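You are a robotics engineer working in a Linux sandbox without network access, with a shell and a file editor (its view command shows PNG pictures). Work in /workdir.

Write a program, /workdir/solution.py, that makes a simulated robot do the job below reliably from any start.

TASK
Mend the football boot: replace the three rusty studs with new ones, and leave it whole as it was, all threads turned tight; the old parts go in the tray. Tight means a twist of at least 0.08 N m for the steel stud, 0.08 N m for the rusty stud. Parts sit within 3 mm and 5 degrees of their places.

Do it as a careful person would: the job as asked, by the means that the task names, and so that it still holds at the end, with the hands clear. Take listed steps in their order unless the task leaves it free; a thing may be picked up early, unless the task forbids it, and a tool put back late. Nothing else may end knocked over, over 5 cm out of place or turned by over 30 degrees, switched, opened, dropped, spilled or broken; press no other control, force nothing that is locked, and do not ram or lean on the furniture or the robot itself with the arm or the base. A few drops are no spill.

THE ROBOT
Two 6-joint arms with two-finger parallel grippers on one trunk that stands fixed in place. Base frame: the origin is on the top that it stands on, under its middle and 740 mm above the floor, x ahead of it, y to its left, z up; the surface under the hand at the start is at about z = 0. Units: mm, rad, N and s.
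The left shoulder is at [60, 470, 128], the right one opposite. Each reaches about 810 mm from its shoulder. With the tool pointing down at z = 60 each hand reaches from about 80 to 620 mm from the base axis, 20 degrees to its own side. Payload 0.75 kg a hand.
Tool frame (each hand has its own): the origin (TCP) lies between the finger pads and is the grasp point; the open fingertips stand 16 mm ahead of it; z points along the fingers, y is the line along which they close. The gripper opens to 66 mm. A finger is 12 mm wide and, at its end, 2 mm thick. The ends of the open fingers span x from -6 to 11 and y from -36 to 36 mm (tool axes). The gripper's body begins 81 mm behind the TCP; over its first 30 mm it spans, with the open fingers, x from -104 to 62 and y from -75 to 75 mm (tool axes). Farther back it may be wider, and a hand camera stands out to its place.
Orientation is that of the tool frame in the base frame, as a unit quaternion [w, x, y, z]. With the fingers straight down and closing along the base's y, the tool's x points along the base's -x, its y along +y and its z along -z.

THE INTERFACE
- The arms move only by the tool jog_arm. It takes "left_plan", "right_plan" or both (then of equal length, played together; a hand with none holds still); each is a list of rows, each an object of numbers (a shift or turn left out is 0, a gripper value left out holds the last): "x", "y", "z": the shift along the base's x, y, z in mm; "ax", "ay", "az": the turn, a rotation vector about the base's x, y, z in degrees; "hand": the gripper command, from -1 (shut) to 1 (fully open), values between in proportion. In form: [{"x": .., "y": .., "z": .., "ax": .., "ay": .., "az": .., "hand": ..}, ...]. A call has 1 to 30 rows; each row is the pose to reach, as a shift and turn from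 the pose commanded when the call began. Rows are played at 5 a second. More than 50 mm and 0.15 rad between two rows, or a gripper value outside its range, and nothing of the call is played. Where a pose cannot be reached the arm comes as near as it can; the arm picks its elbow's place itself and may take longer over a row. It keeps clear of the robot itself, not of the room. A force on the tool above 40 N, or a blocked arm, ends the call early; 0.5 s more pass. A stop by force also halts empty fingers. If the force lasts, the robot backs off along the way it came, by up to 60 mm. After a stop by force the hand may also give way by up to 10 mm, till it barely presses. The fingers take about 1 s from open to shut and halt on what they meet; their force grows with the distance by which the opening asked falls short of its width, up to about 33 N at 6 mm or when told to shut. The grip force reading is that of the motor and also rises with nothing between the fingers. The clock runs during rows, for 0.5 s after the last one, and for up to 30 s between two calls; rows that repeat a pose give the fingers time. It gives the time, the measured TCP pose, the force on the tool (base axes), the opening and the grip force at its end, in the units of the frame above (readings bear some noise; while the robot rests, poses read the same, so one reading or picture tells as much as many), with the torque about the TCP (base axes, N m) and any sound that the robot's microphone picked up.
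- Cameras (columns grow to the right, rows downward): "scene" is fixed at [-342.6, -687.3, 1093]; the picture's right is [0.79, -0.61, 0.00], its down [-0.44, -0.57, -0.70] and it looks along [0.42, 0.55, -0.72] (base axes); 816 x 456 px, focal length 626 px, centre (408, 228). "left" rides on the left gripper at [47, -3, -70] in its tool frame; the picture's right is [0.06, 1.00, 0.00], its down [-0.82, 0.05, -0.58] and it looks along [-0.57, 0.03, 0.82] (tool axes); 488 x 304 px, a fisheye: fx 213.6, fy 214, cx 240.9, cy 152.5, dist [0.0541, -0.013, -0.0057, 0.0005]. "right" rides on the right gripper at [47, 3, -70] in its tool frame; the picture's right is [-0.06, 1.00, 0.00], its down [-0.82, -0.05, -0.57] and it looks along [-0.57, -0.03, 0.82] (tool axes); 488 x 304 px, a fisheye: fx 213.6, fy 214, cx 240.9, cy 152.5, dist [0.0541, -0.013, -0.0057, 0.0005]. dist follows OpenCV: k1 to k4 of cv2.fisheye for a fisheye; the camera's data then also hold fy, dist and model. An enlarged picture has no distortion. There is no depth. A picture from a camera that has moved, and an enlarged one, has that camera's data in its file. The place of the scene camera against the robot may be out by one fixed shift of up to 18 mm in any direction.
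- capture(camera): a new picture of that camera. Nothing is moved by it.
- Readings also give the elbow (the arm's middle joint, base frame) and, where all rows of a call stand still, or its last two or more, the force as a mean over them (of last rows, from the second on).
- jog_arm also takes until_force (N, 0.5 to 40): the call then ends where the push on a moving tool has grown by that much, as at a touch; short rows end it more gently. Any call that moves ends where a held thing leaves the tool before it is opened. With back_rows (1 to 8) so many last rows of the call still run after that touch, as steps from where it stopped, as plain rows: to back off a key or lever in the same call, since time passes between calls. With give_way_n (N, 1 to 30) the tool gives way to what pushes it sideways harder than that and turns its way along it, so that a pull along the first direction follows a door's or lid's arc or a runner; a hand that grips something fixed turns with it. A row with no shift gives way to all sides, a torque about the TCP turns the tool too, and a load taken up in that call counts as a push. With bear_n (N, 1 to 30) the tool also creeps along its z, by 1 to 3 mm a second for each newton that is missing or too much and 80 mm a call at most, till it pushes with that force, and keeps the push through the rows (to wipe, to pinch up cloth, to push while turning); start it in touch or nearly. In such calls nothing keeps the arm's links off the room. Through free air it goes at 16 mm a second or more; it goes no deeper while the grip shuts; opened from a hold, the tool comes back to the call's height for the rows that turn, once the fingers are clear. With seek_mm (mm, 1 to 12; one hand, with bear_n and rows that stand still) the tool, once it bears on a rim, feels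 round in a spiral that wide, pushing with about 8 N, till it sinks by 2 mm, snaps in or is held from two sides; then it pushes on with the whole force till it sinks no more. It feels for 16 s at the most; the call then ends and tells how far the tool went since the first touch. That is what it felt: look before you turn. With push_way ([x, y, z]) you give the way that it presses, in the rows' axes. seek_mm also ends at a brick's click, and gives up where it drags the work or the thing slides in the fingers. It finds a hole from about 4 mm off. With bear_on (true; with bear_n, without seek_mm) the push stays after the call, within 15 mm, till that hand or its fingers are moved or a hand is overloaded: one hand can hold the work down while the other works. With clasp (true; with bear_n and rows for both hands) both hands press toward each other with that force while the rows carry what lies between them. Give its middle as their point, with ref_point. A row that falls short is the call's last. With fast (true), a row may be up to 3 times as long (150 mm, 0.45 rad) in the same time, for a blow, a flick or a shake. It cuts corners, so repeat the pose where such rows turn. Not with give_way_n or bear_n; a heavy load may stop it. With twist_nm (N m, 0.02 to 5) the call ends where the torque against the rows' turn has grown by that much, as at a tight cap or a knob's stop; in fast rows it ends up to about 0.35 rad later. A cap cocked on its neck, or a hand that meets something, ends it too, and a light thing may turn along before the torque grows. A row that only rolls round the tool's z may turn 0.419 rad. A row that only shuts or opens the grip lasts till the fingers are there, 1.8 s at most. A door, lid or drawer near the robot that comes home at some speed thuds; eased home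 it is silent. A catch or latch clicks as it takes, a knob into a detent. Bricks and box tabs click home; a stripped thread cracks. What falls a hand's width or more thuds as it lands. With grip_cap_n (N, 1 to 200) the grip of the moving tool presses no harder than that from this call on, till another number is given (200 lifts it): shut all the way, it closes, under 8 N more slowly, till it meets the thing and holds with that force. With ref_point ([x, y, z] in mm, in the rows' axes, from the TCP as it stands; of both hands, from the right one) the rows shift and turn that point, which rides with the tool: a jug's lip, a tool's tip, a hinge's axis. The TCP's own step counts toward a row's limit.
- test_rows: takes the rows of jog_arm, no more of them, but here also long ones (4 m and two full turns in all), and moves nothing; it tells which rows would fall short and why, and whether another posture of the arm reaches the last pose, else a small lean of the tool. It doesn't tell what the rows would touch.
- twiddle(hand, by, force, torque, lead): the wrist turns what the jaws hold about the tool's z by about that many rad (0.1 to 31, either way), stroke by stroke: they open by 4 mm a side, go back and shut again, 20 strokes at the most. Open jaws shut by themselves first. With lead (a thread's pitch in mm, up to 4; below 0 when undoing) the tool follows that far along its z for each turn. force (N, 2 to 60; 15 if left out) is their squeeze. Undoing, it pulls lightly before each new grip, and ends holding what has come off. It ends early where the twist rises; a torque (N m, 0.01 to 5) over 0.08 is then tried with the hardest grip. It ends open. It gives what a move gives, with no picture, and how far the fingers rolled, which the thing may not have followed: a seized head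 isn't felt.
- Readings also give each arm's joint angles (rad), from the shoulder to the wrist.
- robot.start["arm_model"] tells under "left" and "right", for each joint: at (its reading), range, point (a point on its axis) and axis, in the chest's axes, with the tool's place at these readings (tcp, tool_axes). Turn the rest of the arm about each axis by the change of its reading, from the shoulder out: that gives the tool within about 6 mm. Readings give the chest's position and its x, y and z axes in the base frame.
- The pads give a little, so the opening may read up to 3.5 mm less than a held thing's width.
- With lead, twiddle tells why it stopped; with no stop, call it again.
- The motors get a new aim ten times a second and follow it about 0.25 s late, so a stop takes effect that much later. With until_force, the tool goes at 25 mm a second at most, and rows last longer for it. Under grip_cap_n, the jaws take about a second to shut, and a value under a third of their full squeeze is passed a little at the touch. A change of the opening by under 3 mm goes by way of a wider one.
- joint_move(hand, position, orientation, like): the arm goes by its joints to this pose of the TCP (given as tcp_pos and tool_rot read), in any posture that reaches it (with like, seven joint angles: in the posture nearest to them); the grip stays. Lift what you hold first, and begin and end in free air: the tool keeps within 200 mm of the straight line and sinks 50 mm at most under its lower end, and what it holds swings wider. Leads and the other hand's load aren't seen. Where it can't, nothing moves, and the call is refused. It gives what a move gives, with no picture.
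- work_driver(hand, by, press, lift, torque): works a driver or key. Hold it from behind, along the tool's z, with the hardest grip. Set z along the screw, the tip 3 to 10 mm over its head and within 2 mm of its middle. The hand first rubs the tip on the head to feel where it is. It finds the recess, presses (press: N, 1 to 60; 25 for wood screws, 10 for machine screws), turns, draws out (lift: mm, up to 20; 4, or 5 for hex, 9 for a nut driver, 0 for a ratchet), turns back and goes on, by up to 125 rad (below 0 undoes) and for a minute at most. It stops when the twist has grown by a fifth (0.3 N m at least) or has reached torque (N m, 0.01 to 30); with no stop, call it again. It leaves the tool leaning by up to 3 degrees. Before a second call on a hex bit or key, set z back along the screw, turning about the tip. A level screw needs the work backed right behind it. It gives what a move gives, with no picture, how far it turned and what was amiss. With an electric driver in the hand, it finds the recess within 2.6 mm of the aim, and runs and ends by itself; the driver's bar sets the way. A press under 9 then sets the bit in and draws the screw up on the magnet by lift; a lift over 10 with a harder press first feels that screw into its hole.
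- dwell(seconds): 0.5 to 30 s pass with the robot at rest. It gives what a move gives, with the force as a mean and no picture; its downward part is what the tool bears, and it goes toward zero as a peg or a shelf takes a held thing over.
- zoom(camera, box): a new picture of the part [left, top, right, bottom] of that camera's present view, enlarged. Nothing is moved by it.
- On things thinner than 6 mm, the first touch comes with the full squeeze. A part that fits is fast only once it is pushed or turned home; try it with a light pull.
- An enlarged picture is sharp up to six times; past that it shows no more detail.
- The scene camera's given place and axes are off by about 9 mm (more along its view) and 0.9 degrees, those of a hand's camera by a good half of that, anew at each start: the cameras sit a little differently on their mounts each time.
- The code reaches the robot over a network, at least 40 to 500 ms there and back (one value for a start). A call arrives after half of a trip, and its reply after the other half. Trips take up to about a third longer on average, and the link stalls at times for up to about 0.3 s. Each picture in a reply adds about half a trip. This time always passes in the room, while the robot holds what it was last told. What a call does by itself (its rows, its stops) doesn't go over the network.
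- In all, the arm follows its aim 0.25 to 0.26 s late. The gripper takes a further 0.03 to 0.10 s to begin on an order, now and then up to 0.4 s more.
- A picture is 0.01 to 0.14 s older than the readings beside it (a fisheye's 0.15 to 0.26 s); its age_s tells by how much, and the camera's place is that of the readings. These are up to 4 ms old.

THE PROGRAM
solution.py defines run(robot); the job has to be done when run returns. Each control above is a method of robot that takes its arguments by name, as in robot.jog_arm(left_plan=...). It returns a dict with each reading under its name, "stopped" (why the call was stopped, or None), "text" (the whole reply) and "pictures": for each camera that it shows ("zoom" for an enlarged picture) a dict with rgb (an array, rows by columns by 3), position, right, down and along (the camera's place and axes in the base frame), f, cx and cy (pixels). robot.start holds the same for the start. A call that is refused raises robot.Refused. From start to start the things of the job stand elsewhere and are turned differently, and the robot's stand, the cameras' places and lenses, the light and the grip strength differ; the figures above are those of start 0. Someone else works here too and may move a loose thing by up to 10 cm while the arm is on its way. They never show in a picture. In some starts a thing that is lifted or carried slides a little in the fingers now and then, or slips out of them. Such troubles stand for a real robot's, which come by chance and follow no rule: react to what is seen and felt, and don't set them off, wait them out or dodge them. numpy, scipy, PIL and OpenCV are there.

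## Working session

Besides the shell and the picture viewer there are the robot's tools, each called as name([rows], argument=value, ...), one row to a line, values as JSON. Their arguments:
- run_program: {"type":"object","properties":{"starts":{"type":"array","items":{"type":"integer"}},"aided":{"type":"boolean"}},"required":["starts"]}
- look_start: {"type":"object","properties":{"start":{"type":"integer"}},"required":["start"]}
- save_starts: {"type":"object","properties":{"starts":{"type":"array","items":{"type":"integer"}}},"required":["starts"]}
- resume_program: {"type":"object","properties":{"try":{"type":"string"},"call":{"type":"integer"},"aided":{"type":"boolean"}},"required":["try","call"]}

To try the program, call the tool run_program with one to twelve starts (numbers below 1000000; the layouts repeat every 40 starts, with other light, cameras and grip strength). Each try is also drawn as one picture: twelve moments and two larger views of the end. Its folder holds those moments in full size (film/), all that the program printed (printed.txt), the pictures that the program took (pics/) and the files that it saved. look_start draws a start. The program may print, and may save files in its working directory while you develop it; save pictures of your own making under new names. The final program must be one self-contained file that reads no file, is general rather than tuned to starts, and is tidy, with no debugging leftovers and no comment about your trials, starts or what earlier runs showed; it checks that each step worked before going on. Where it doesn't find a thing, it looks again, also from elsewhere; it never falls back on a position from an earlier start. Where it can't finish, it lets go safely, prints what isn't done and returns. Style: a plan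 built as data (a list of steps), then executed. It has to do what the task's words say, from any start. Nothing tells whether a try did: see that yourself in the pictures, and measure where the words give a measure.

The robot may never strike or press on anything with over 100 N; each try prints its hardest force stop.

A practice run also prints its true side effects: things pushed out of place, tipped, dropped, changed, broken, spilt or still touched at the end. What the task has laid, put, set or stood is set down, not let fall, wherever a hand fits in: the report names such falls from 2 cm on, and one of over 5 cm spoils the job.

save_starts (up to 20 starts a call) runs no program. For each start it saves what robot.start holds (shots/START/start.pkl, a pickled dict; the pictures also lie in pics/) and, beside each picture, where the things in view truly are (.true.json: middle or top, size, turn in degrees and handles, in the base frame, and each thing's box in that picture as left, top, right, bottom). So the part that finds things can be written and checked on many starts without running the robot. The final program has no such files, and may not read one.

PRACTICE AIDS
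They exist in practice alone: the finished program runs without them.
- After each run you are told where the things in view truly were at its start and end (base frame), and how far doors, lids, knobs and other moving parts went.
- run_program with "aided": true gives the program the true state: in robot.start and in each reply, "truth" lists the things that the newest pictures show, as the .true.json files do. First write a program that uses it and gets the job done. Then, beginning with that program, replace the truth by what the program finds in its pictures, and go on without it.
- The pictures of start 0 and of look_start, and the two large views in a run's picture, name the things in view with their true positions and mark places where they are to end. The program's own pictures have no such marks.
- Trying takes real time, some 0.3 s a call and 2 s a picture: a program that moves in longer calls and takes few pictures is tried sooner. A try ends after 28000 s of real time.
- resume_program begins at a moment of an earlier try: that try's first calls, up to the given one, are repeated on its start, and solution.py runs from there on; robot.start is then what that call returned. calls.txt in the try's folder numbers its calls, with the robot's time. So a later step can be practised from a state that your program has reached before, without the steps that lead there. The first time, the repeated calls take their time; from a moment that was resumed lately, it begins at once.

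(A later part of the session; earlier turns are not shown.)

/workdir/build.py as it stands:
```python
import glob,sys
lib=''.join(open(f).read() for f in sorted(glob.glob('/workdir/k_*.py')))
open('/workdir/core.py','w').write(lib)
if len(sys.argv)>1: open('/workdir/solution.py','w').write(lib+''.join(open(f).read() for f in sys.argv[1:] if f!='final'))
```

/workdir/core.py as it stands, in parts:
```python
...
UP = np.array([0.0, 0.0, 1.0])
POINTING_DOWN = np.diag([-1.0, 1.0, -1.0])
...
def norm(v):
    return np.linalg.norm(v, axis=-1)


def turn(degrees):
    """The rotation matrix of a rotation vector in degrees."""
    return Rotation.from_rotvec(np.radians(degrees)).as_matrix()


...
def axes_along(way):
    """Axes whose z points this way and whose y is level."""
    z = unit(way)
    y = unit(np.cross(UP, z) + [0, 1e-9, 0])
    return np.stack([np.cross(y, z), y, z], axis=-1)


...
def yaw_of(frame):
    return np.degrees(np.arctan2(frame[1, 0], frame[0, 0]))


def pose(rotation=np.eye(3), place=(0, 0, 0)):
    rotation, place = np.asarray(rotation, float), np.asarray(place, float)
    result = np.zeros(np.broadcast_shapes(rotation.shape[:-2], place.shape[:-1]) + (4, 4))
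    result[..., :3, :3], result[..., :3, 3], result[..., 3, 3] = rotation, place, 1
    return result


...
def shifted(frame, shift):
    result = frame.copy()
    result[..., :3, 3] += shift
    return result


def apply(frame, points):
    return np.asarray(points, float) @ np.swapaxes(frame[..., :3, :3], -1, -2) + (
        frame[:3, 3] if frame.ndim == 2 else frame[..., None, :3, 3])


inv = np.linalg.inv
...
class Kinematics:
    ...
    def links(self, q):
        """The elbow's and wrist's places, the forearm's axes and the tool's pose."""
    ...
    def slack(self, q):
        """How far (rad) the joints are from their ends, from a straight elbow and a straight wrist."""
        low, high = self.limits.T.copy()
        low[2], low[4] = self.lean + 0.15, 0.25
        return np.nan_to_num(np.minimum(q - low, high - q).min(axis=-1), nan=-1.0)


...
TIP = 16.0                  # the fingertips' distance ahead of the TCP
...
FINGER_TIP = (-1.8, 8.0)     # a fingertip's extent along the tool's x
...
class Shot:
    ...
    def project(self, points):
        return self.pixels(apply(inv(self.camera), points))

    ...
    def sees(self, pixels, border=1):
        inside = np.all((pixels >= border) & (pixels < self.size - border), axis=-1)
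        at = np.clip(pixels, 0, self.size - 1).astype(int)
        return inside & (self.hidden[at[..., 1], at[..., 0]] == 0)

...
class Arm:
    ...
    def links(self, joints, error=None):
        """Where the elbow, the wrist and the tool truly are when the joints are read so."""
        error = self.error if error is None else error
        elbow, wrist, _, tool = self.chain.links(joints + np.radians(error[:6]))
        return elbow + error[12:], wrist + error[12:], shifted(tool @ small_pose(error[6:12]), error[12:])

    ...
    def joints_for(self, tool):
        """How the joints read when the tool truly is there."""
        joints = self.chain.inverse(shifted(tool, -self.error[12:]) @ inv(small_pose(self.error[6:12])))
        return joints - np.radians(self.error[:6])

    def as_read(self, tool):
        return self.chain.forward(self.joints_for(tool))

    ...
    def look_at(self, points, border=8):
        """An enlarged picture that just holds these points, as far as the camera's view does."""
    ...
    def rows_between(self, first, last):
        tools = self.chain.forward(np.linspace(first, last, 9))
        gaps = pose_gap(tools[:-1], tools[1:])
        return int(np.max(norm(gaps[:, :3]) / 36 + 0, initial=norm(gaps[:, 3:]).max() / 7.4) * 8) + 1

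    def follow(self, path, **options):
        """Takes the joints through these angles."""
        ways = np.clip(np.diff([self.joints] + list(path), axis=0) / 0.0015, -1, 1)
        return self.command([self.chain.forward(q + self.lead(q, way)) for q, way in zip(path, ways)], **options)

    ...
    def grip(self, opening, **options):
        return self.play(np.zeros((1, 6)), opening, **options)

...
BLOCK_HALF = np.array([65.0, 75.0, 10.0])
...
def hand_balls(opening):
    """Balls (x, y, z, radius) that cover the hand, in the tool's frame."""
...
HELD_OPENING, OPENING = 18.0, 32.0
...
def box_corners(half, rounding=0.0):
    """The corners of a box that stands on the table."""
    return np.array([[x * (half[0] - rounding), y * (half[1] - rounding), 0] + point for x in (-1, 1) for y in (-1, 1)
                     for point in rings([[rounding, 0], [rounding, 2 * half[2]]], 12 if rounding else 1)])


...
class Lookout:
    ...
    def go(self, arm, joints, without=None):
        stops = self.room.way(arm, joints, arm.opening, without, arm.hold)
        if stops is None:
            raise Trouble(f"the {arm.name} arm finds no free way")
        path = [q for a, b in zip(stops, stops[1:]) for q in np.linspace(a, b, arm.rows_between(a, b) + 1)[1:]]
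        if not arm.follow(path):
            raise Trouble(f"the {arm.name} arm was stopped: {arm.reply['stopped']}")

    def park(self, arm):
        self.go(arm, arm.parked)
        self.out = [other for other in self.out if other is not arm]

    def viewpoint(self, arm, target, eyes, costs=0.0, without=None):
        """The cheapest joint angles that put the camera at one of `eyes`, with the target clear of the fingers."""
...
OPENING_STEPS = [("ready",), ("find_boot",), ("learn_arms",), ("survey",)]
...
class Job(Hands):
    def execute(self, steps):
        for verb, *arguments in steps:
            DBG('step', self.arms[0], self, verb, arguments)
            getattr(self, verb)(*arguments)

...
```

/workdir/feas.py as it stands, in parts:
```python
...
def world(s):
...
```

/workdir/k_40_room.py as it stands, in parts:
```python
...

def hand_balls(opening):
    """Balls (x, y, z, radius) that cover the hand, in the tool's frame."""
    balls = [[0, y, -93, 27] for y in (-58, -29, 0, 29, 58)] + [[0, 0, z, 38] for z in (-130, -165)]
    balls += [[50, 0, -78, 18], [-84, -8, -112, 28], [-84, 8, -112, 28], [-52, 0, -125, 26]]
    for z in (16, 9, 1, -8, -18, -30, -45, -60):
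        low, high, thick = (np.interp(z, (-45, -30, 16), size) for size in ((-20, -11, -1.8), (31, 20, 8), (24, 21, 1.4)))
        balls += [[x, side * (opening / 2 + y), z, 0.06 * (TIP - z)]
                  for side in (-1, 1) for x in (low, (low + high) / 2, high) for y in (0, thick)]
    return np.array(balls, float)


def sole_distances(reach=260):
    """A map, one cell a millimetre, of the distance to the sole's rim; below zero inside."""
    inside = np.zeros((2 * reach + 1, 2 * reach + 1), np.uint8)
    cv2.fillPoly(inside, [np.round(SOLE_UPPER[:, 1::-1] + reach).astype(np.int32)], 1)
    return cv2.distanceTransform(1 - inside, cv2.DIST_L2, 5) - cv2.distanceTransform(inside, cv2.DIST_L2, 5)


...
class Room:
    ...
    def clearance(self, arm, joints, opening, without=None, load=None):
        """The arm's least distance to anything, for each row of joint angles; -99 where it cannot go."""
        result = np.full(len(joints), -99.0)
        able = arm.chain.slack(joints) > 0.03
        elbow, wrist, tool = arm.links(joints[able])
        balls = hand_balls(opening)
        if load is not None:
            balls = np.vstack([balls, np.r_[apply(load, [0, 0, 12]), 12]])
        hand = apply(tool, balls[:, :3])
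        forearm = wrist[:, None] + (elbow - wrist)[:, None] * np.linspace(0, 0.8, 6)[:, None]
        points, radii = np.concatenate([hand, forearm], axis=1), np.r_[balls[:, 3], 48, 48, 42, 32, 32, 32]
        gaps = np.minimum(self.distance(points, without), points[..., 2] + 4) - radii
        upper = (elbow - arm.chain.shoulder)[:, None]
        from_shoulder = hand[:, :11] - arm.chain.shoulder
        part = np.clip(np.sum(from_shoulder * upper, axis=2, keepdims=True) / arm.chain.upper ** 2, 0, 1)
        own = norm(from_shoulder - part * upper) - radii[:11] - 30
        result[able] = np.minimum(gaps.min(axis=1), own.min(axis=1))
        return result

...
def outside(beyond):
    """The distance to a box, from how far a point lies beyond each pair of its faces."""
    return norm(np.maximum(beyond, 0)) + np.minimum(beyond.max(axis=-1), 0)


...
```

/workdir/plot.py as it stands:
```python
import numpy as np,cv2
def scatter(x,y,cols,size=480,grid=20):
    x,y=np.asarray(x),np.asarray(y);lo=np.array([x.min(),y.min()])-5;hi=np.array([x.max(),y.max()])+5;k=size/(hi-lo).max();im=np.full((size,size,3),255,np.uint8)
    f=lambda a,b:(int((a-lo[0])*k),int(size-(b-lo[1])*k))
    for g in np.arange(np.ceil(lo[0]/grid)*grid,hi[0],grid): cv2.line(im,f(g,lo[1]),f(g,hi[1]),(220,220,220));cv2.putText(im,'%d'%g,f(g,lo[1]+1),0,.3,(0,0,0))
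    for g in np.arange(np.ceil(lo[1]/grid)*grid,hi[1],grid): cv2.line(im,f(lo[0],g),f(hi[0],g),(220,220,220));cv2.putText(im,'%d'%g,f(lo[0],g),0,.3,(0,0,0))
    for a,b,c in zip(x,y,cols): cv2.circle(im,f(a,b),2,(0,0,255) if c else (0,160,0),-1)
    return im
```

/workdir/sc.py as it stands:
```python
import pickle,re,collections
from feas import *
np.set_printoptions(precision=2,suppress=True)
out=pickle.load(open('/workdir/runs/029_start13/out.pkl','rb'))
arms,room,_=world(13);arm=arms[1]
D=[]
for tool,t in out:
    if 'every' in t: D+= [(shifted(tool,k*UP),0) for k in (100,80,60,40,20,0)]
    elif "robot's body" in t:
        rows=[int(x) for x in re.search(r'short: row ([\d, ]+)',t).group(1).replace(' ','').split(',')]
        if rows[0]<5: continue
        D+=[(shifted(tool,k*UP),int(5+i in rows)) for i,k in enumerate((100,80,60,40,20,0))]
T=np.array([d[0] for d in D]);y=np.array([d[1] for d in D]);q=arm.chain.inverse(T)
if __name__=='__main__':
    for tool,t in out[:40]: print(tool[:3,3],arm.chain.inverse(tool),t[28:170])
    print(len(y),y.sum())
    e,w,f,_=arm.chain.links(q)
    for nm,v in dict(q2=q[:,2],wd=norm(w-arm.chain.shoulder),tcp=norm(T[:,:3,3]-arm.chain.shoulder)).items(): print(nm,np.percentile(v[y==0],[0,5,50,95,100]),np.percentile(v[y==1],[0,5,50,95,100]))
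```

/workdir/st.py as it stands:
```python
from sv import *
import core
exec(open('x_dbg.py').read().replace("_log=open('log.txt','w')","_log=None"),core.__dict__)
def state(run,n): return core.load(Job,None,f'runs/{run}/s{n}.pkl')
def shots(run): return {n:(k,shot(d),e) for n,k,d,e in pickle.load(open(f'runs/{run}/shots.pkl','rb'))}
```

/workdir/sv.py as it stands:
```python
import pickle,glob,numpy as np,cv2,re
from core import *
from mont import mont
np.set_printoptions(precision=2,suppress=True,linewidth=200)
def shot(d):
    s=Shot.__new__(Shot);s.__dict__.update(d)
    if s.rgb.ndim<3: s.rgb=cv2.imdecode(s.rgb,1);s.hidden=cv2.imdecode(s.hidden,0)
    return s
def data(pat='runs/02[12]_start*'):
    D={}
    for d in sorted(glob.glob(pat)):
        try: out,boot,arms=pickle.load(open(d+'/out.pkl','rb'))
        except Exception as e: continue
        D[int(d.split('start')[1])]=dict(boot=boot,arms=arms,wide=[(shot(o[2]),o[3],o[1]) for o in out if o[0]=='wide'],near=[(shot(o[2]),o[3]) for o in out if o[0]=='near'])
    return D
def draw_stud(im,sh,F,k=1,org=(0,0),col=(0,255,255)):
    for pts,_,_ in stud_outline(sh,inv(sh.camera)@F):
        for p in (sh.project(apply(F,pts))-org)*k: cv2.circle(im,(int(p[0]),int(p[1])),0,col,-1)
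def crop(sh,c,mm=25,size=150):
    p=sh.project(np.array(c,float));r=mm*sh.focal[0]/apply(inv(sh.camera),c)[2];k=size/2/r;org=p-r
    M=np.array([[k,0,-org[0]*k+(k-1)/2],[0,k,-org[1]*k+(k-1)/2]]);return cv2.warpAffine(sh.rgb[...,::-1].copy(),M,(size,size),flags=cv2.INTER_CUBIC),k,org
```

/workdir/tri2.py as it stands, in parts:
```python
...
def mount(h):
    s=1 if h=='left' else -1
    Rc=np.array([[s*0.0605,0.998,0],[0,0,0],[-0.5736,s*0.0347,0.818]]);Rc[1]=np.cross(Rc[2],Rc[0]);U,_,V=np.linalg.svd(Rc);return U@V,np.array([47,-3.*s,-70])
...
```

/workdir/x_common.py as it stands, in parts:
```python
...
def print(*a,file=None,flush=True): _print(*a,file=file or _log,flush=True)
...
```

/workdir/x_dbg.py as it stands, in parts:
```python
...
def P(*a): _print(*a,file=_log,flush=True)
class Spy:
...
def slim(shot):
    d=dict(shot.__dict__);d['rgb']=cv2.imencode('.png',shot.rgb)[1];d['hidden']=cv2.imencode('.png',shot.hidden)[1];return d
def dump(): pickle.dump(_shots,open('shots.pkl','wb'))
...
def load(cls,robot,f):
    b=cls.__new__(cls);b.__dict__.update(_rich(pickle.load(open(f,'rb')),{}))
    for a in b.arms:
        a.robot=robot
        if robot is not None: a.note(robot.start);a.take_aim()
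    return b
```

View /workdir/runs/028_start31/film.png

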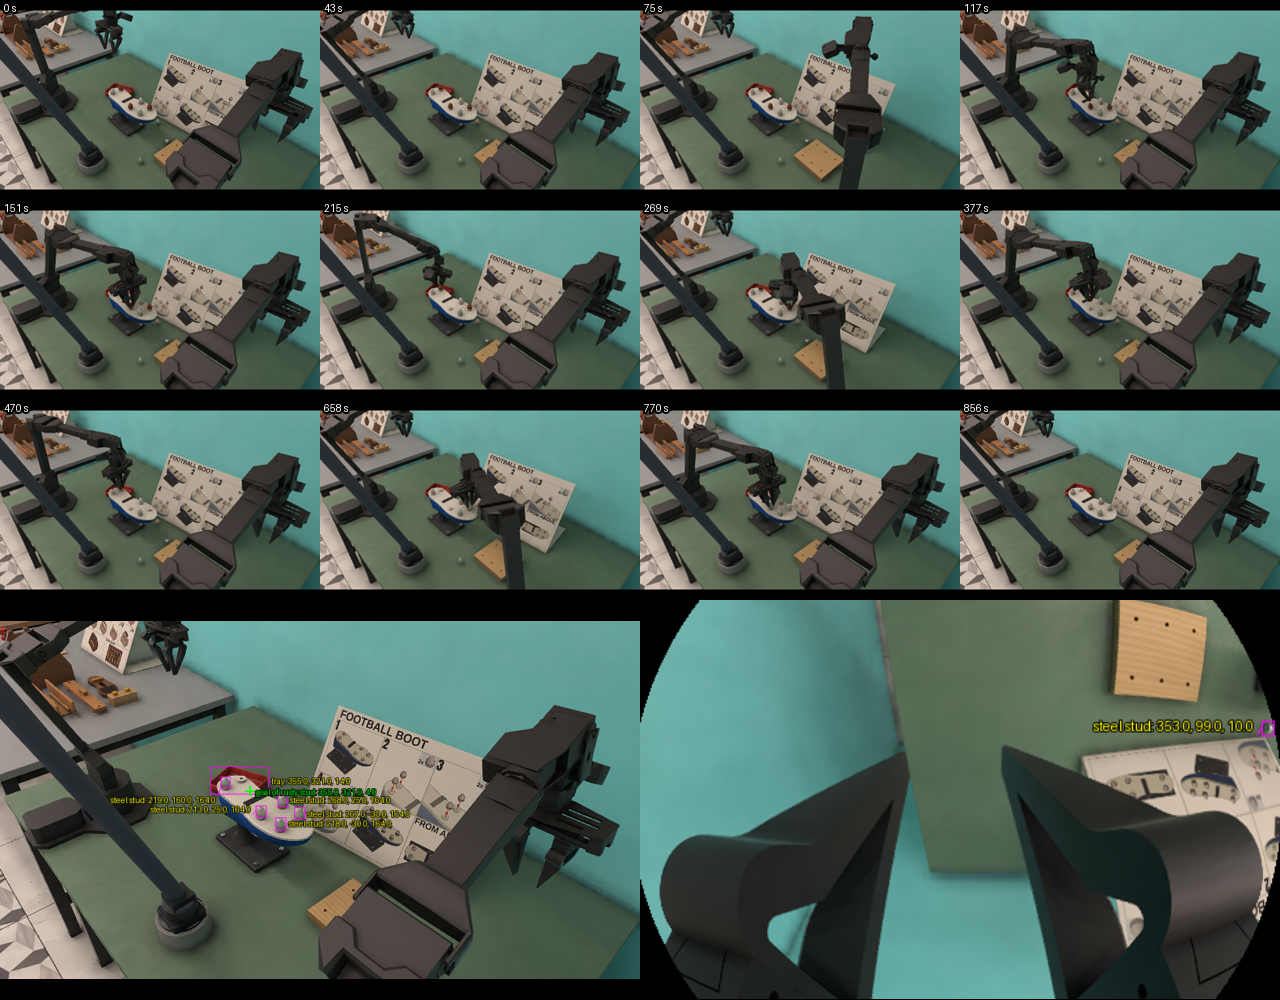

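```bash
cd /workdir
cat > x_7.py <<'E'
def run(robot):
    robot=Spy(robot)
    b=Job(robot);b.execute(OPENING_STEPS[:3]);r,l=b.arms;out=[]
    b.park(l)
    l.grip(OPENING);r.grip(OPENING)
    # left camera looks level at the right hand
    centre=np.array([300.,-20,420])
    eye=centre+[0,330,0]
    for rollcam in (0,180,90,270):
        axes=axes_along(centre-eye)@turn([0,0,rollcam])@turn([0,19,0])
        q=l.joints_for(pose(axes,eye-axes@l.mount[:3,3]));P(q)
    eyes=centre+np.array([[x,y,z] for x in(-60,0,60) for y in (300,330) for z in (0,40,80,120,160)])
    q=b.viewpoint(l,centre,eyes,(eyes[:,2]-centre[2])/100);P('view',q);b.go(l,q);l.grip(66)
    for yaw in (0,45,90,135,180,225,270):
        tool=pose(turn([0,0,yaw])@POINTING_DOWN,centre-[0,0,90]);q=r.joints_for(tool)
        if not r.chain.slack(q)>0.02: P('no',yaw);continue
        path=np.linspace(r.joints,q,r.rows_between(r.joints,q)+1)[1:];r.follow(path)
        sh=l.look_at(centre+np.vstack([np.eye(3),-np.eye(3)])*125,0)
        out.append((slim(sh),r.tool,r.opening,r.joints,r.links(r.joints)))
    pickle.dump(out,open('out.pkl','wb'))
E
python3 build.py x_dbg.py x_7.py
```

```text
(no output)
```

run_program(starts=[0])

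```text
start 0: the program ran to its end; ended at 65 s after 34 calls; force stops 0; side effects: none; picture: runs/030_start0/film.png
truly, at the start (base frame, mm): steel stud middle [169.0, 110.0, 164.0], turned -90.0 degrees; steel stud middle [245.0, -118.0, 13.0], turned 5.0 degrees; steel stud middle [97.0, -140.0, 13.0], turned -70.0 degrees; steel stud middle [218.0, -25.0, 164.0], turned -90.0 degrees; steel stud middle [168.0, -80.0, 164.0], turned -90.0 degrees; steel stud middle [266.0, -153.0, 13.0], turned -178.0 degrees; rusty stud middle [211.0, 110.0, 164.0], turned -90.0 degrees; rusty stud middle [163.0, -25.0, 164.0], turned -90.0 degrees; rusty stud middle [217.0, -80.0, 164.0], turned -90.0 degrees; scrap tray top [240.0, 240.0, 4.0], turned 160.0 degrees; leaflet middle [430.0, -102.0, 133.0], turned -83.0 degrees; tray middle [240.0, 240.0, 14.0], turned 160.0 degrees
truly, at the end (base frame, mm): steel stud middle [169.0, 110.0, 164.0], turned -90.0 degrees; steel stud middle [245.0, -118.0, 13.0], turned 5.0 degrees; steel stud middle [97.0, -140.0, 13.0], turned -70.0 degrees; steel stud middle [218.0, -25.0, 164.0], turned -90.0 degrees; steel stud middle [168.0, -80.0, 164.0], turned -90.0 degrees; steel stud middle [266.0, -153.0, 13.0], turned -178.0 degrees; rusty stud middle [211.0, 110.0, 164.0], turned -90.0 degrees; rusty stud middle [163.0, -25.0, 164.0], turned -90.0 degrees; rusty stud middle [217.0, -80.0, 164.0], turned -90.0 degrees; scrap tray top [240.0, 240.0, 4.0], turned 160.0 degrees; tray middle [240.0, 240.0, 14.0], turned 160.0 degrees
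```

```bash
cd /workdir && tail -n 14 runs/030_start0/log.txt | cut -c1-200
```

```text
26 t48 l fix #7 0.94 [-1.5 -2.1 -0.   0.1  0.  -0. ] [1.3, 0.8, 0.86, 0.19, 0.31, 0.09]
28 t51 l fix #8 0.93 [ 1.5 -0.5 -0.   0.   0.2 -0.5] [1.24, 0.5, 0.84, 0.16, 0.3, 0.07]
[ 0.2 -0.3  1.6  1.2  1.5 -1.3]
[ 0.2 -0.3  2.3  2.   1.5  1.2]
[ 0.3 -0.7  2.2  1.5  0.9 -3. ]
[ 0.2 -0.1  1.7  1.6  1.8 -0.1]
view [ 0.8 -0.7  2.   0.5  0.5 -1.6]
no 0
no 45
no 90
no 135
no 180
no 225
no 270
```

```bash
cd /workdir && sed -i 's/centre=np.array(\[300.,-20,420\])/centre=np.array([240.,-170,370])/; s/for y in (300,330)/for y in (330,360)/' x_7.py && python3 build.py x_dbg.py x_7.py
```

```text
(no output)
```

run_program(starts=[0])

```text
start 0: the program ran to its end; ended at 88 s after 49 calls; force stops 0; side effects: none; picture: runs/031_start0/film.png
truly, at the start (base frame, mm): steel stud middle [169.0, 110.0, 164.0], turned -90.0 degrees; steel stud middle [245.0, -118.0, 13.0], turned 5.0 degrees; steel stud middle [97.0, -140.0, 13.0], turned -70.0 degrees; steel stud middle [218.0, -25.0, 164.0], turned -90.0 degrees; steel stud middle [168.0, -80.0, 164.0], turned -90.0 degrees; steel stud middle [266.0, -153.0, 13.0], turned -178.0 degrees; rusty stud middle [211.0, 110.0, 164.0], turned -90.0 degrees; rusty stud middle [163.0, -25.0, 164.0], turned -90.0 degrees; rusty stud middle [217.0, -80.0, 164.0], turned -90.0 degrees; scrap tray top [240.0, 240.0, 4.0], turned 160.0 degrees; leaflet middle [430.0, -102.0, 133.0], turned -83.0 degrees; tray middle [240.0, 240.0, 14.0], turned 160.0 degrees
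truly, at the end (base frame, mm): steel stud middle [169.0, 110.0, 164.0], turned -90.0 degrees; steel stud middle [245.0, -118.0, 13.0], turned 5.0 degrees; steel stud middle [97.0, -140.0, 13.0], turned -70.0 degrees; steel stud middle [218.0, -25.0, 164.0], turned -90.0 degrees; steel stud middle [168.0, -80.0, 164.0], turned -90.0 degrees; steel stud middle [266.0, -153.0, 13.0], turned -178.0 degrees; rusty stud middle [211.0, 110.0, 164.0], turned -90.0 degrees; rusty stud middle [163.0, -25.0, 164.0], turned -90.0 degrees; rusty stud middle [217.0, -80.0, 164.0], turned -90.0 degrees; scrap tray top [240.0, 240.0, 4.0], turned 160.0 degrees; leaflet middle [430.0, -102.0, 133.0], turned -83.0 degrees; tray middle [240.0, 240.0, 14.0], turned 160.0 degrees
```

```bash
cd /workdir && tail -n 4 runs/031_start0/log.txt | cut -c1-200; cat > t10.py <<'E'
from st import *
import sys
out=pickle.load(open('runs/031_start0/out.pkl','rb'));ims=[];raw=[]
for d,tool,op,q,links in out:
    sh=shot(d);im=cv2.resize((255*(sh.rgb[...,::-1]/255.)**.6).astype(np.uint8),None,fx=1.3,fy=1.3,interpolation=cv2.INTER_CUBIC);ov=im.copy()
    for b in hand_balls(op):
        c=apply(tool,b[:3]);p=sh.project(c)*1.3;r=b[3]*sh.focal[0]/apply(inv(sh.camera),c)[2]*1.3
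        cv2.circle(ov,(int(p[0]),int(p[1])),int(max(r,1)),(0,255,255),1)
    ims.append(cv2.addWeighted(im,.5,ov,.5,0));print(apply(inv(tool),sh.camera[:3,3]))
while len(ims)%2: ims.append(ims[0]*0)
for k in range(0,len(ims),4):
    s=ims[k:k+4]+[ims[0]*0]*(4-len(ims[k:k+4]));cv2.imwrite('v/h%d.png'%(k//4),np.vstack([np.hstack(s[:2]),np.hstack(s[2:])]))
E
python3 t10.py
```

```text
[ 0.9 -0.2  2.3  2.4  1.1  0.7]
[ 1.1 -0.5  2.2  2.6  0.2  2.2]
[ 0.6 -0.1  1.9  1.6  1.3 -0.2]
view [ 1.2 -0.5  1.9  0.1  0.4 -0.5]
[ 60.2 329.2 -89.6]
[-189.2  274.7  -92.7]
[-327.9   58.6  -90.4]
[-274.  -190.4  -89.7]
[ -59.  -328.1  -91.3]
[ 189.3 -275.9  -88. ]
[329.2 -60.7 -87.8]
```

View /workdir/v/h0.png

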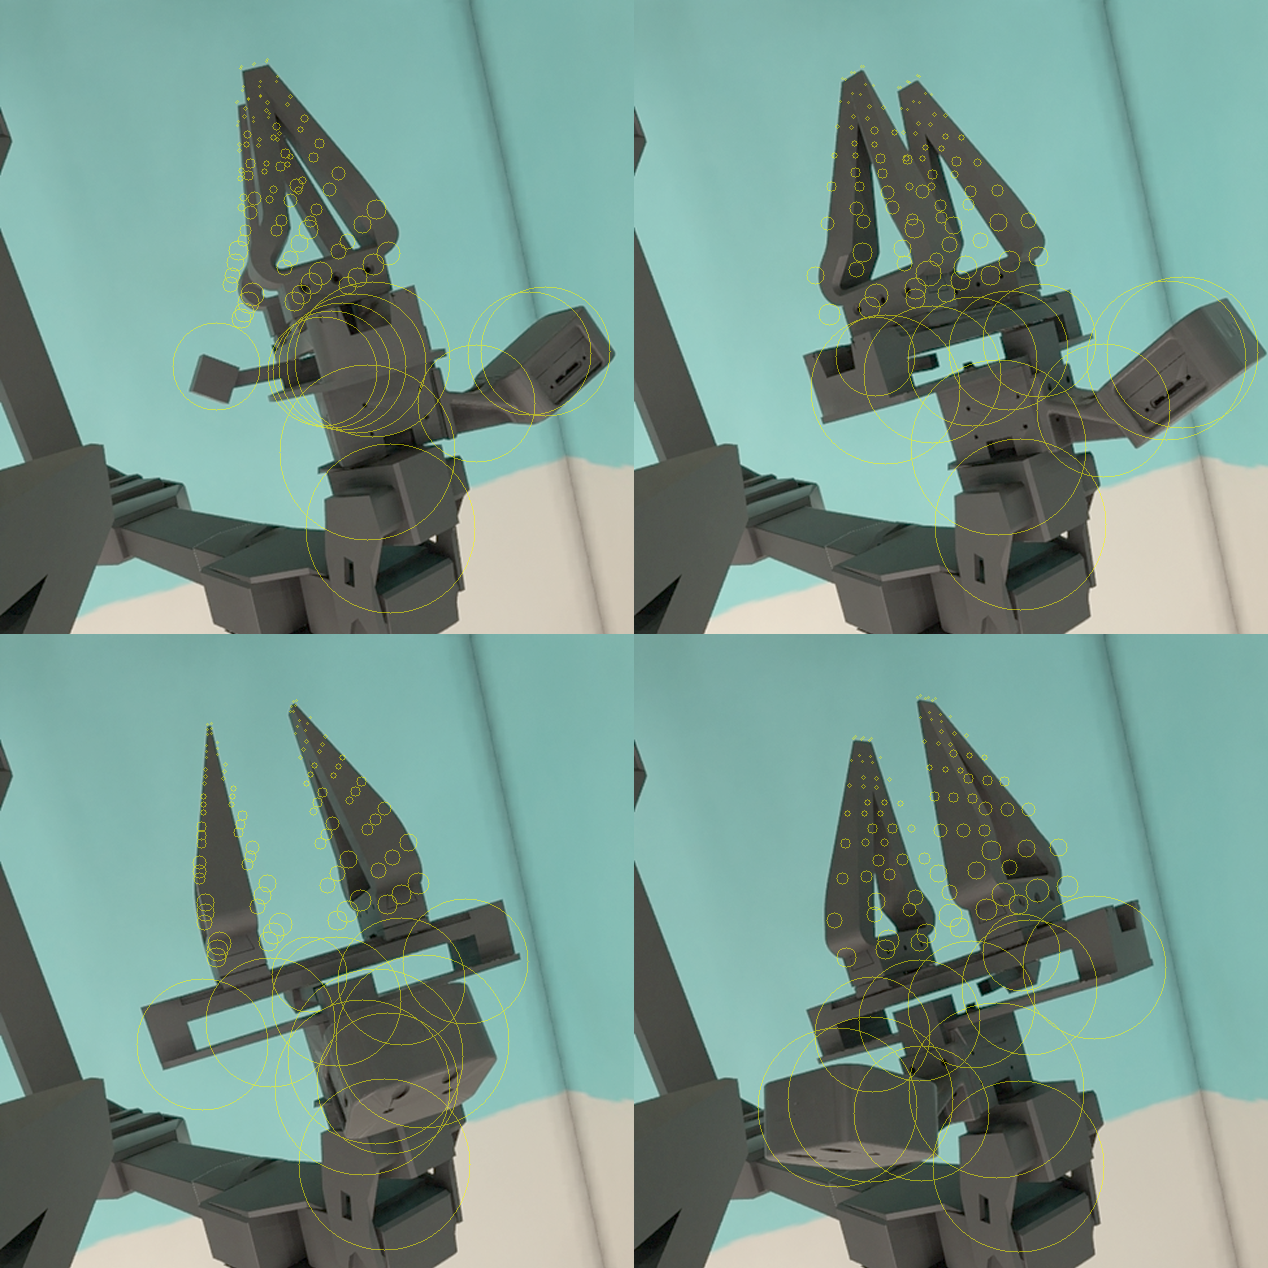

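```bash
cd /workdir && cat > t10.py <<'E'
from st import *
import sys
out=pickle.load(open('runs/031_start0/out.pkl','rb'))
def rect(i,axis,level,k=2.6,lo=-115,hi=95):
    d,tool,op,q,links=out[i];sh=shot(d)
    u,z=np.meshgrid(np.arange(lo,hi,1/k),np.arange(-205,25,1/k))
    p=np.zeros(u.shape+(3,));p[...,1-axis]=u;p[...,axis]=level;p[...,2]=z
    at=(sh.project(apply(tool,p))-.5).astype(np.float32)
    im=cv2.remap((255*(sh.rgb[...,::-1]/255.)**.6).astype(np.uint8),at[...,0],at[...,1],cv2.INTER_CUBIC);ov=im.copy()
    for g in range(-200,100,20):
        cv2.line(ov,(int((g-lo)*k),0),(int((g-lo)*k),999),(0,255,255));cv2.line(ov,(0,int((g+205)*k)),(999,int((g+205)*k)),(0,255,255))
    im=cv2.addWeighted(im,.75,ov,.25,0)
    for g in range(-200,100,20):
        cv2.putText(im,str(g),(int((g-lo)*k)-8,10),0,.35,(0,0,255));cv2.putText(im,str(g),(0,int((g+205)*k)+3),0,.35,(0,0,255))
    cv2.putText(im,'%s=%d'%('xy'[axis],level),(40,30),0,.5,(255,0,0))
    return im
cv2.imwrite('v/h0.png',np.vstack([np.hstack([rect(0,1,30),rect(4,1,-75)]),np.hstack([rect(6,0,20,lo=-105,hi=105),rect(2,0,-20,lo=-105,hi=105)])]))
E
python3 t10.py
```

```text
(no output)
```

View /workdir/v/h0.png

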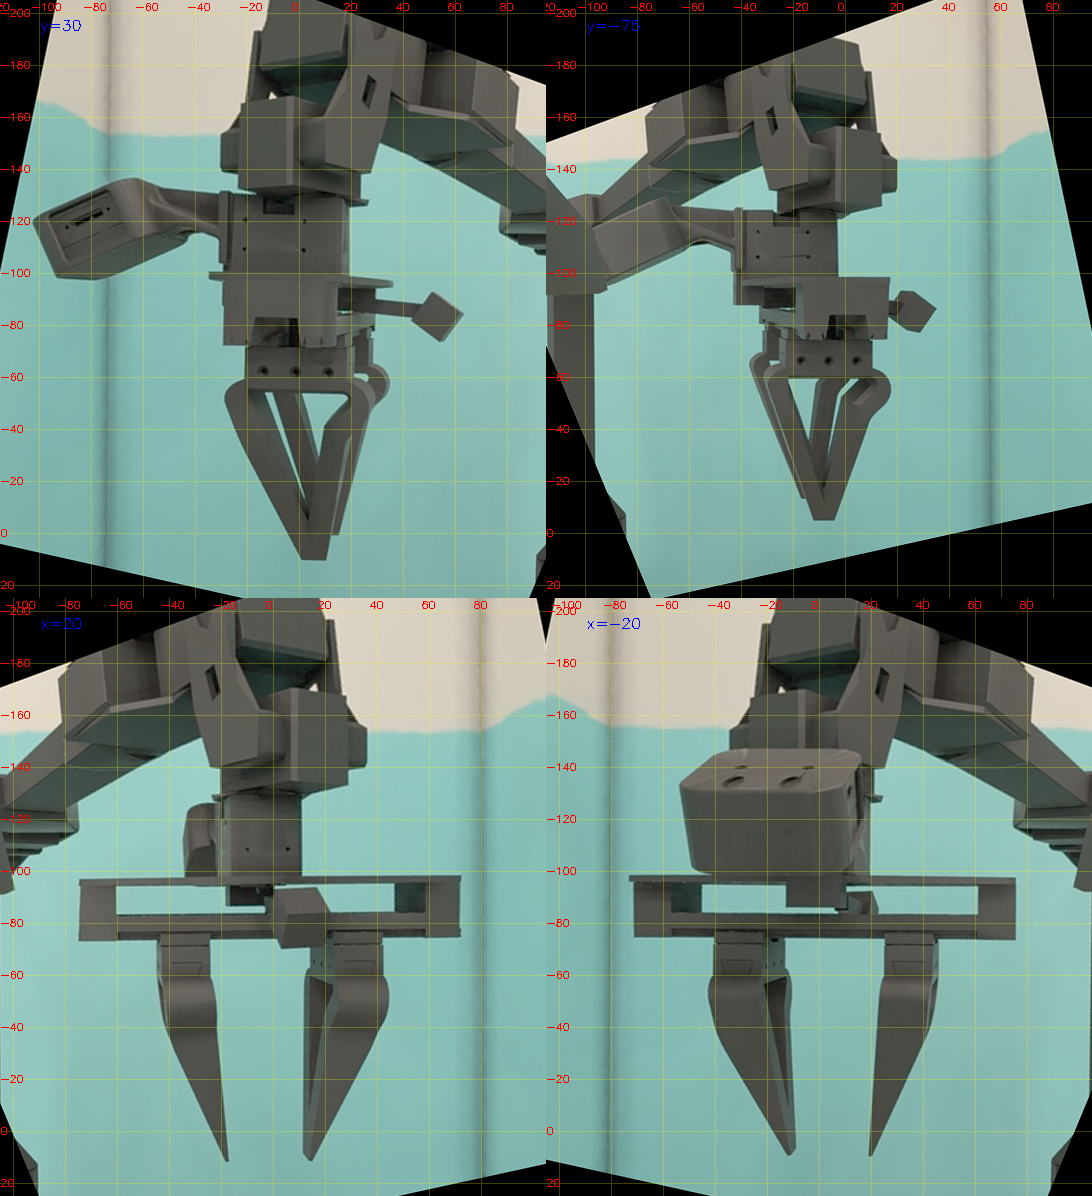

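```bash
cd /workdir && cat > t10.py <<'E'
from st import *
import sys,json
ims=[]
for run in ('028_start1','028_start2','028_start13','028_start19'):
    S=shots(run);n=sorted(int(f.split('/s')[-1][:-4]) for f in glob.glob(f'runs/{run}/s[0-9]*.pkl'))[0];b=state(run,n);print(run,b.room.block[:3,3],yaw_of(b.room.block),b.room.boot[:3,3],yaw_of(b.room.boot))
    for n,(k,sh,e) in S.items():
        if k!='wide': continue
        blk=b.room.boot@pose(place=[20,-275,0]);c=sh.project(apply(blk,box_corners(BLOCK_HALF)))
        if sh.sees(c).sum()<7: continue
        im=cv2.resize(sh.rgb[...,::-1],None,fx=3,fy=3,interpolation=cv2.INTER_CUBIC)
        for h,col in ((0,(255,255,0)),(20,(0,255,255)),(30,(255,0,255))):
            p=sh.project(apply(blk,[[65,75,h],[65,-75,h],[-65,-75,h],[-65,75,h]]))*3
            for q in p: cv2.circle(im,(int(q[0]),int(q[1])),2,col,-1)
        lo=np.maximum((c.mean(0)*3-330).astype(int),0);im=np.pad(im,((0,700),(0,700),(0,0)))[lo[1]:lo[1]+660,lo[0]:lo[0]+660];ims.append(im);print(n,apply(inv(blk),sh.camera[:3,3]))
ims=ims[:4]
cv2.imwrite('v/h0.png',np.vstack([np.hstack(ims[:2]),np.hstack(ims[2:4])]))
E
python3 t10.py; python3 - <<'E'
import json,glob
names=set()
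for f in glob.glob('/workdir/shots/*/pics/*.true.json'):
    j=json.load(open(f));names|={t['name'] for t in j['things']};
print(names,j.keys())
E
```

```text
028_start1 [ 256.7 -311.9    0. ] 0.7785294943628445 [234.5 -35.2   0. ] 0.8422321343378802
13 [-118.5  256.7  410.2]
19 [ 83.5  58.6 409.7]
20 [ -30.4 -109.8  409.3]
028_start2 [ 256.4 -263.2    0. ] 0.10756385307052826 [240.5  17.6   0. ] 0.06510073252005934
11 [ 78.9 211.  410.3]
18 [ 79.1   6.8 410.5]
19 [ -31.5 -162.9  411.1]
028_start13 [ 261.7 -309.3    0. ] 0.8821099937027984 [239.8 -33.5   0. ] 0.7231669862132667
15 [-119.   255.8  410.1]
20 [ 76.4  59.  410. ]
21 [ -34.7 -110.8  409.8]
028_start19 [ 208.9 -213.3    0. ] 0.7261496377698546 [189.8  66.2   0. ] 0.6054560417988486
18 [-64.8 -20.1 410. ]
20 [126.4 -43.9 411.1]
{'rusty stud', 'leaflet', 'steel stud', 'scrap tray', 'tray'} dict_keys(['time_s', 'things'])
```

View /workdir/v/h0.png

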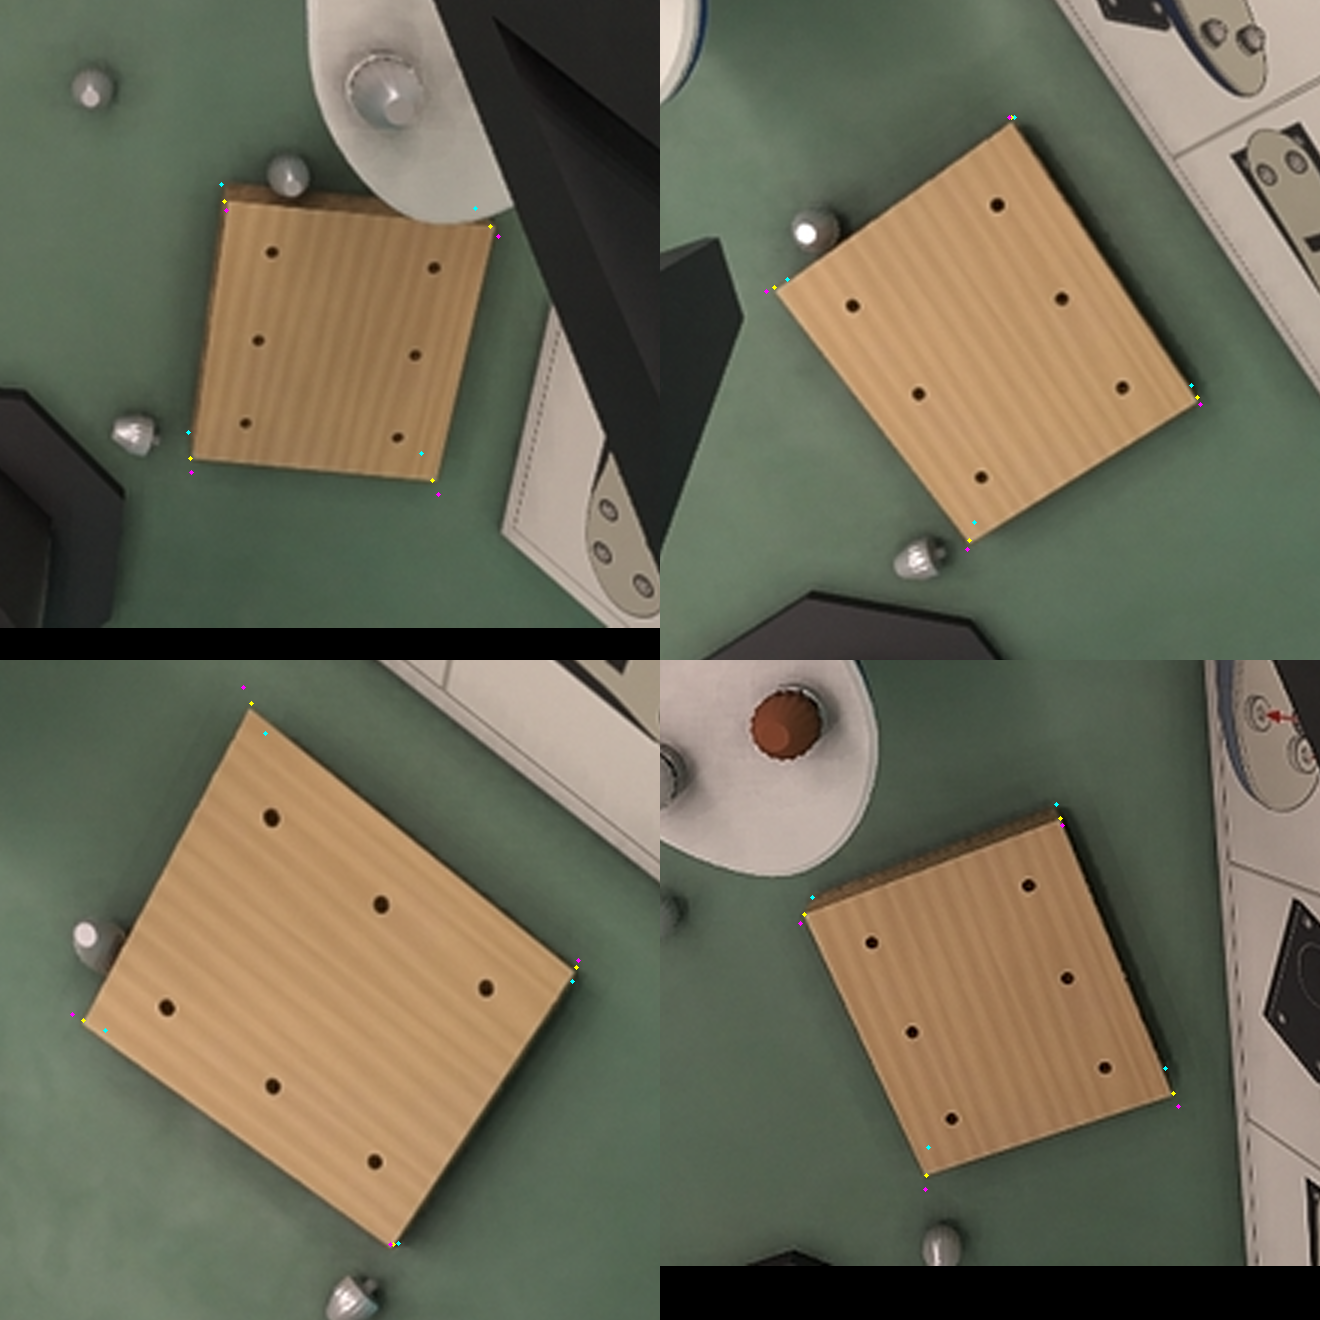

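```bash
cd /workdir && python3 - <<'E'
import re
s=open('k_40_room.py').read()
a=s.index('def hand_balls');b=s.index('def sole_distances')
s=s[:a]+'''# Balls (x, y, z, radius) that cover the hand, in the tool's frame: wrist, both cameras and the fingers' rail.
BODY_BALLS = np.array(
    [[0, 0, -110, 30], [0, 0, -142, 36], [0, 0, -170, 38], [52, 0, -78, 13], [34, 0, -82, 8], [-38, 0, -118, 15]]
    + [[x, y, z, 18] for x, z in ((-88, -109), (-72, -116), (-55, -120)) for y in (-10, 10)]
    + [[x, y, z, 7.5] for x in (-17, 17) for z in (-74, -88) for y in np.linspace(-69, 69, 11)], float)


def finger_balls(opening):
    """Small balls along the edges of the two fingers."""
    sizes = ((-69, -48, -32, TIP), (-22, -24, -18, FINGER_TIP[0]), (22, 29, 20, FINGER_TIP[1]), (26, 27, 24, 1.4))
    balls = []
    for z in (16, 13, 10, 6, 2, -3, -9, -16, -24, -32, -40, -48, -58):
        low, high, thick = (np.interp(z, sizes[0], size) for size in sizes[1:])
        balls += [[x, side * (opening / 2 + y), z, 0.03 * (TIP - z)] for side in (-1, 1)
                  for x, y in ((low, thick), ((low + high) / 2, thick), (high, thick), (0.6 * low, 0), (high, 0))]
    return np.array(balls)


'''+s[b:]
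s=s.replace("balls = hand_balls(opening)\n        if load","balls = np.vstack([BODY_BALLS, finger_balls(opening)])\n        if load")
s=s.replace("hand[:, :11]","hand[:, :len(BODY_BALLS)]").replace("radii[:11]","BODY_BALLS[:, 3]")
open('k_40_room.py','w').write(s)
E
python3 build.py; cat > t10.py <<'E'
from sc import *
S=arm.chain.shoulder*[1,1,0]
def dist(T,op,R,H):
    B=finger_balls(op);P=apply(T,B[:,:3])-S;r=norm(P[...,:2]);return (outside(np.stack([r-R,P[...,2]-H],-1))-B[:,3]).min(1)
_,room,_=world(13);room.studs=[];room.leaflet=None
g=room.clearance(arm,q,66);ok=g>0
print(ok.sum(),y[ok].sum(),y[~ok].mean())
for op in (80,66,50,32):
  best=[]
  for R in range(60,125,4):
    for H in range(20,100,4):
        d=dist(T[ok],op,R,H);yy=y[ok]
        o=np.argsort(d);err=np.cumsum(yy[o]==0)+(yy.sum()-np.cumsum(yy[o]));k=err.argmin();best.append((int(err[k]),R,H,float(d[o][k].round(1))))
  print(op,sorted(best)[:5])
d=dist(T,66,112,80)
for lo in range(-12,24,3): m=ok&(d>lo)&(d<=lo+3);print(lo,m.sum(),y[m].sum())
bad=ok&(d>4)&(y==1);print(np.c_[T[bad][:,:3,3]-S,d[bad],g[bad],q[bad]])
E
python3 t10.py
```

```text
943 217 0.8093645484949833
80 [(30, 104, 80, 3.1), (30, 108, 84, -0.4), (30, 112, 88, -4.4), (30, 116, 92, -8.4), (30, 120, 96, -12.4)]
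66 [(22, 112, 80, 2.2), (24, 116, 84, -2.3), (24, 120, 88, -6.3), (24, 124, 92, -10.3), (27, 108, 76, 5.9)]
50 [(38, 116, 80, 2.1), (38, 120, 84, -1.9), (38, 124, 88, -5.9), (40, 108, 76, 6.8), (40, 112, 76, 6.1)]
32 [(61, 92, 48, 40.2), (61, 96, 52, 35.1), (62, 84, 40, 50.9), (62, 88, 44, 45.4), (62, 100, 56, 30.2)]
-12 29 29
-9 30 27
-6 29 28
-3 37 32
0 30 19
3 34 5
6 40 1
9 47 0
12 37 0
15 35 0
18 40 0
21 36 0
[[-13.6  113.99 101.02   5.02  12.47   1.69  -0.8    2.64   0.     1.31   2.65]
 [134.65  75.05  86.68   4.23  26.8    0.39  -0.47   2.52   0.1    1.24   0.9 ]
 [ -0.54 145.54  81.29   5.24  35.93   1.23  -0.03   2.36   0.25   1.56   1.  ]
 [127.09  30.39  26.52   5.2    5.36   0.06  -0.23   2.62   0.13   1.08   2.63]
 [121.88  97.3   29.74   7.38   0.69   0.51   0.19   2.32   0.13   1.42   1.16]
 [103.7  114.06  84.94   4.21  37.62   0.84  -0.3    2.43  -0.     1.36   1.24]]
```

```bash
cd /workdir && cat > t10.py <<'E'
from st import *
def dist(T,op,R=112,H=80):
    B=finger_balls(op);P=apply(T,B[:,:3])-[60,-470,0];r=norm(P[...,:2]);return (outside(np.stack([r-R,P[...,2]-H],-1))-B[:,3]).min()
for run,ns in (('028_start2',(77,78,82,83,87,88)),('028_start13',(62,63,66,67))):
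    S=shots(run);b=state(run,459 if '2' in run[-1] else 340);arm=b.arms[0]
    for n in ns:
        T=S[n][2]['tool'];R=arm.as_read(T);lo=shifted(R,(20.3-T[2,3])*UP);print(run,n,R[:3,3],R[:2,0],'now',[round(dist(R,o),1) for o in(66,32)],'goal',[round(dist(lo,o),1) for o in(66,32)])
E
python3 t10.py
```

```text
028_start2 77 [ 190.9 -385.9   62.6] [-0.9  0.3] now [np.float64(-2.6), np.float64(6.0)] goal [np.float64(-18.6), np.float64(-11.0)]
028_start2 78 [ 190.8 -385.9   60. ] [-0.9  0.3] now [np.float64(-5.1), np.float64(3.5)] goal [np.float64(-19.0), np.float64(-11.5)]
028_start2 82 [ 186.9 -386.4   62.4] [-0.3 -0.9] now [np.float64(0.2), np.float64(5.6)] goal [np.float64(-16.4), np.float64(-10.3)]
028_start2 83 [ 186.8 -385.7   56. ] [-0.3 -0.9] now [np.float64(-3.2), np.float64(3.7)] goal [np.float64(-16.7), np.float64(-10.3)]
028_start2 87 [ 188.4 -386.3   62.2] [-0.6 -0.8] now [np.float64(15.6), np.float64(15.8)] goal [np.float64(3.4), np.float64(3.0)]
028_start2 88 [ 186.8 -384.7   42.1] [-0.6 -0.8] now [np.float64(7.3), np.float64(7.2)] goal [np.float64(3.0), np.float64(2.6)]
028_start13 62 [ 146.7 -360.5   62.2] [-0.1 -1. ] now [np.float64(-3.2), np.float64(-1.0)] goal [np.float64(-15.0), np.float64(-11.7)]
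028_start13 63 [ 146.1 -360.7   50.8] [-0.1 -1. ] now [np.float64(-6.4), np.float64(-4.6)] goal [np.float64(-15.5), np.float64(-12.2)]
028_start13 66 [ 148.5 -361.5   72.3] [-0.9 -0.4] now [np.float64(1.4), np.float64(4.4)] goal [np.float64(-12.0), np.float64(-9.4)]
028_start13 67 [ 149.7 -359.8   67. ] [-0.9 -0.4] now [np.float64(1.9), np.float64(5.7)] goal [np.float64(-9.3), np.float64(-8.9)]
```

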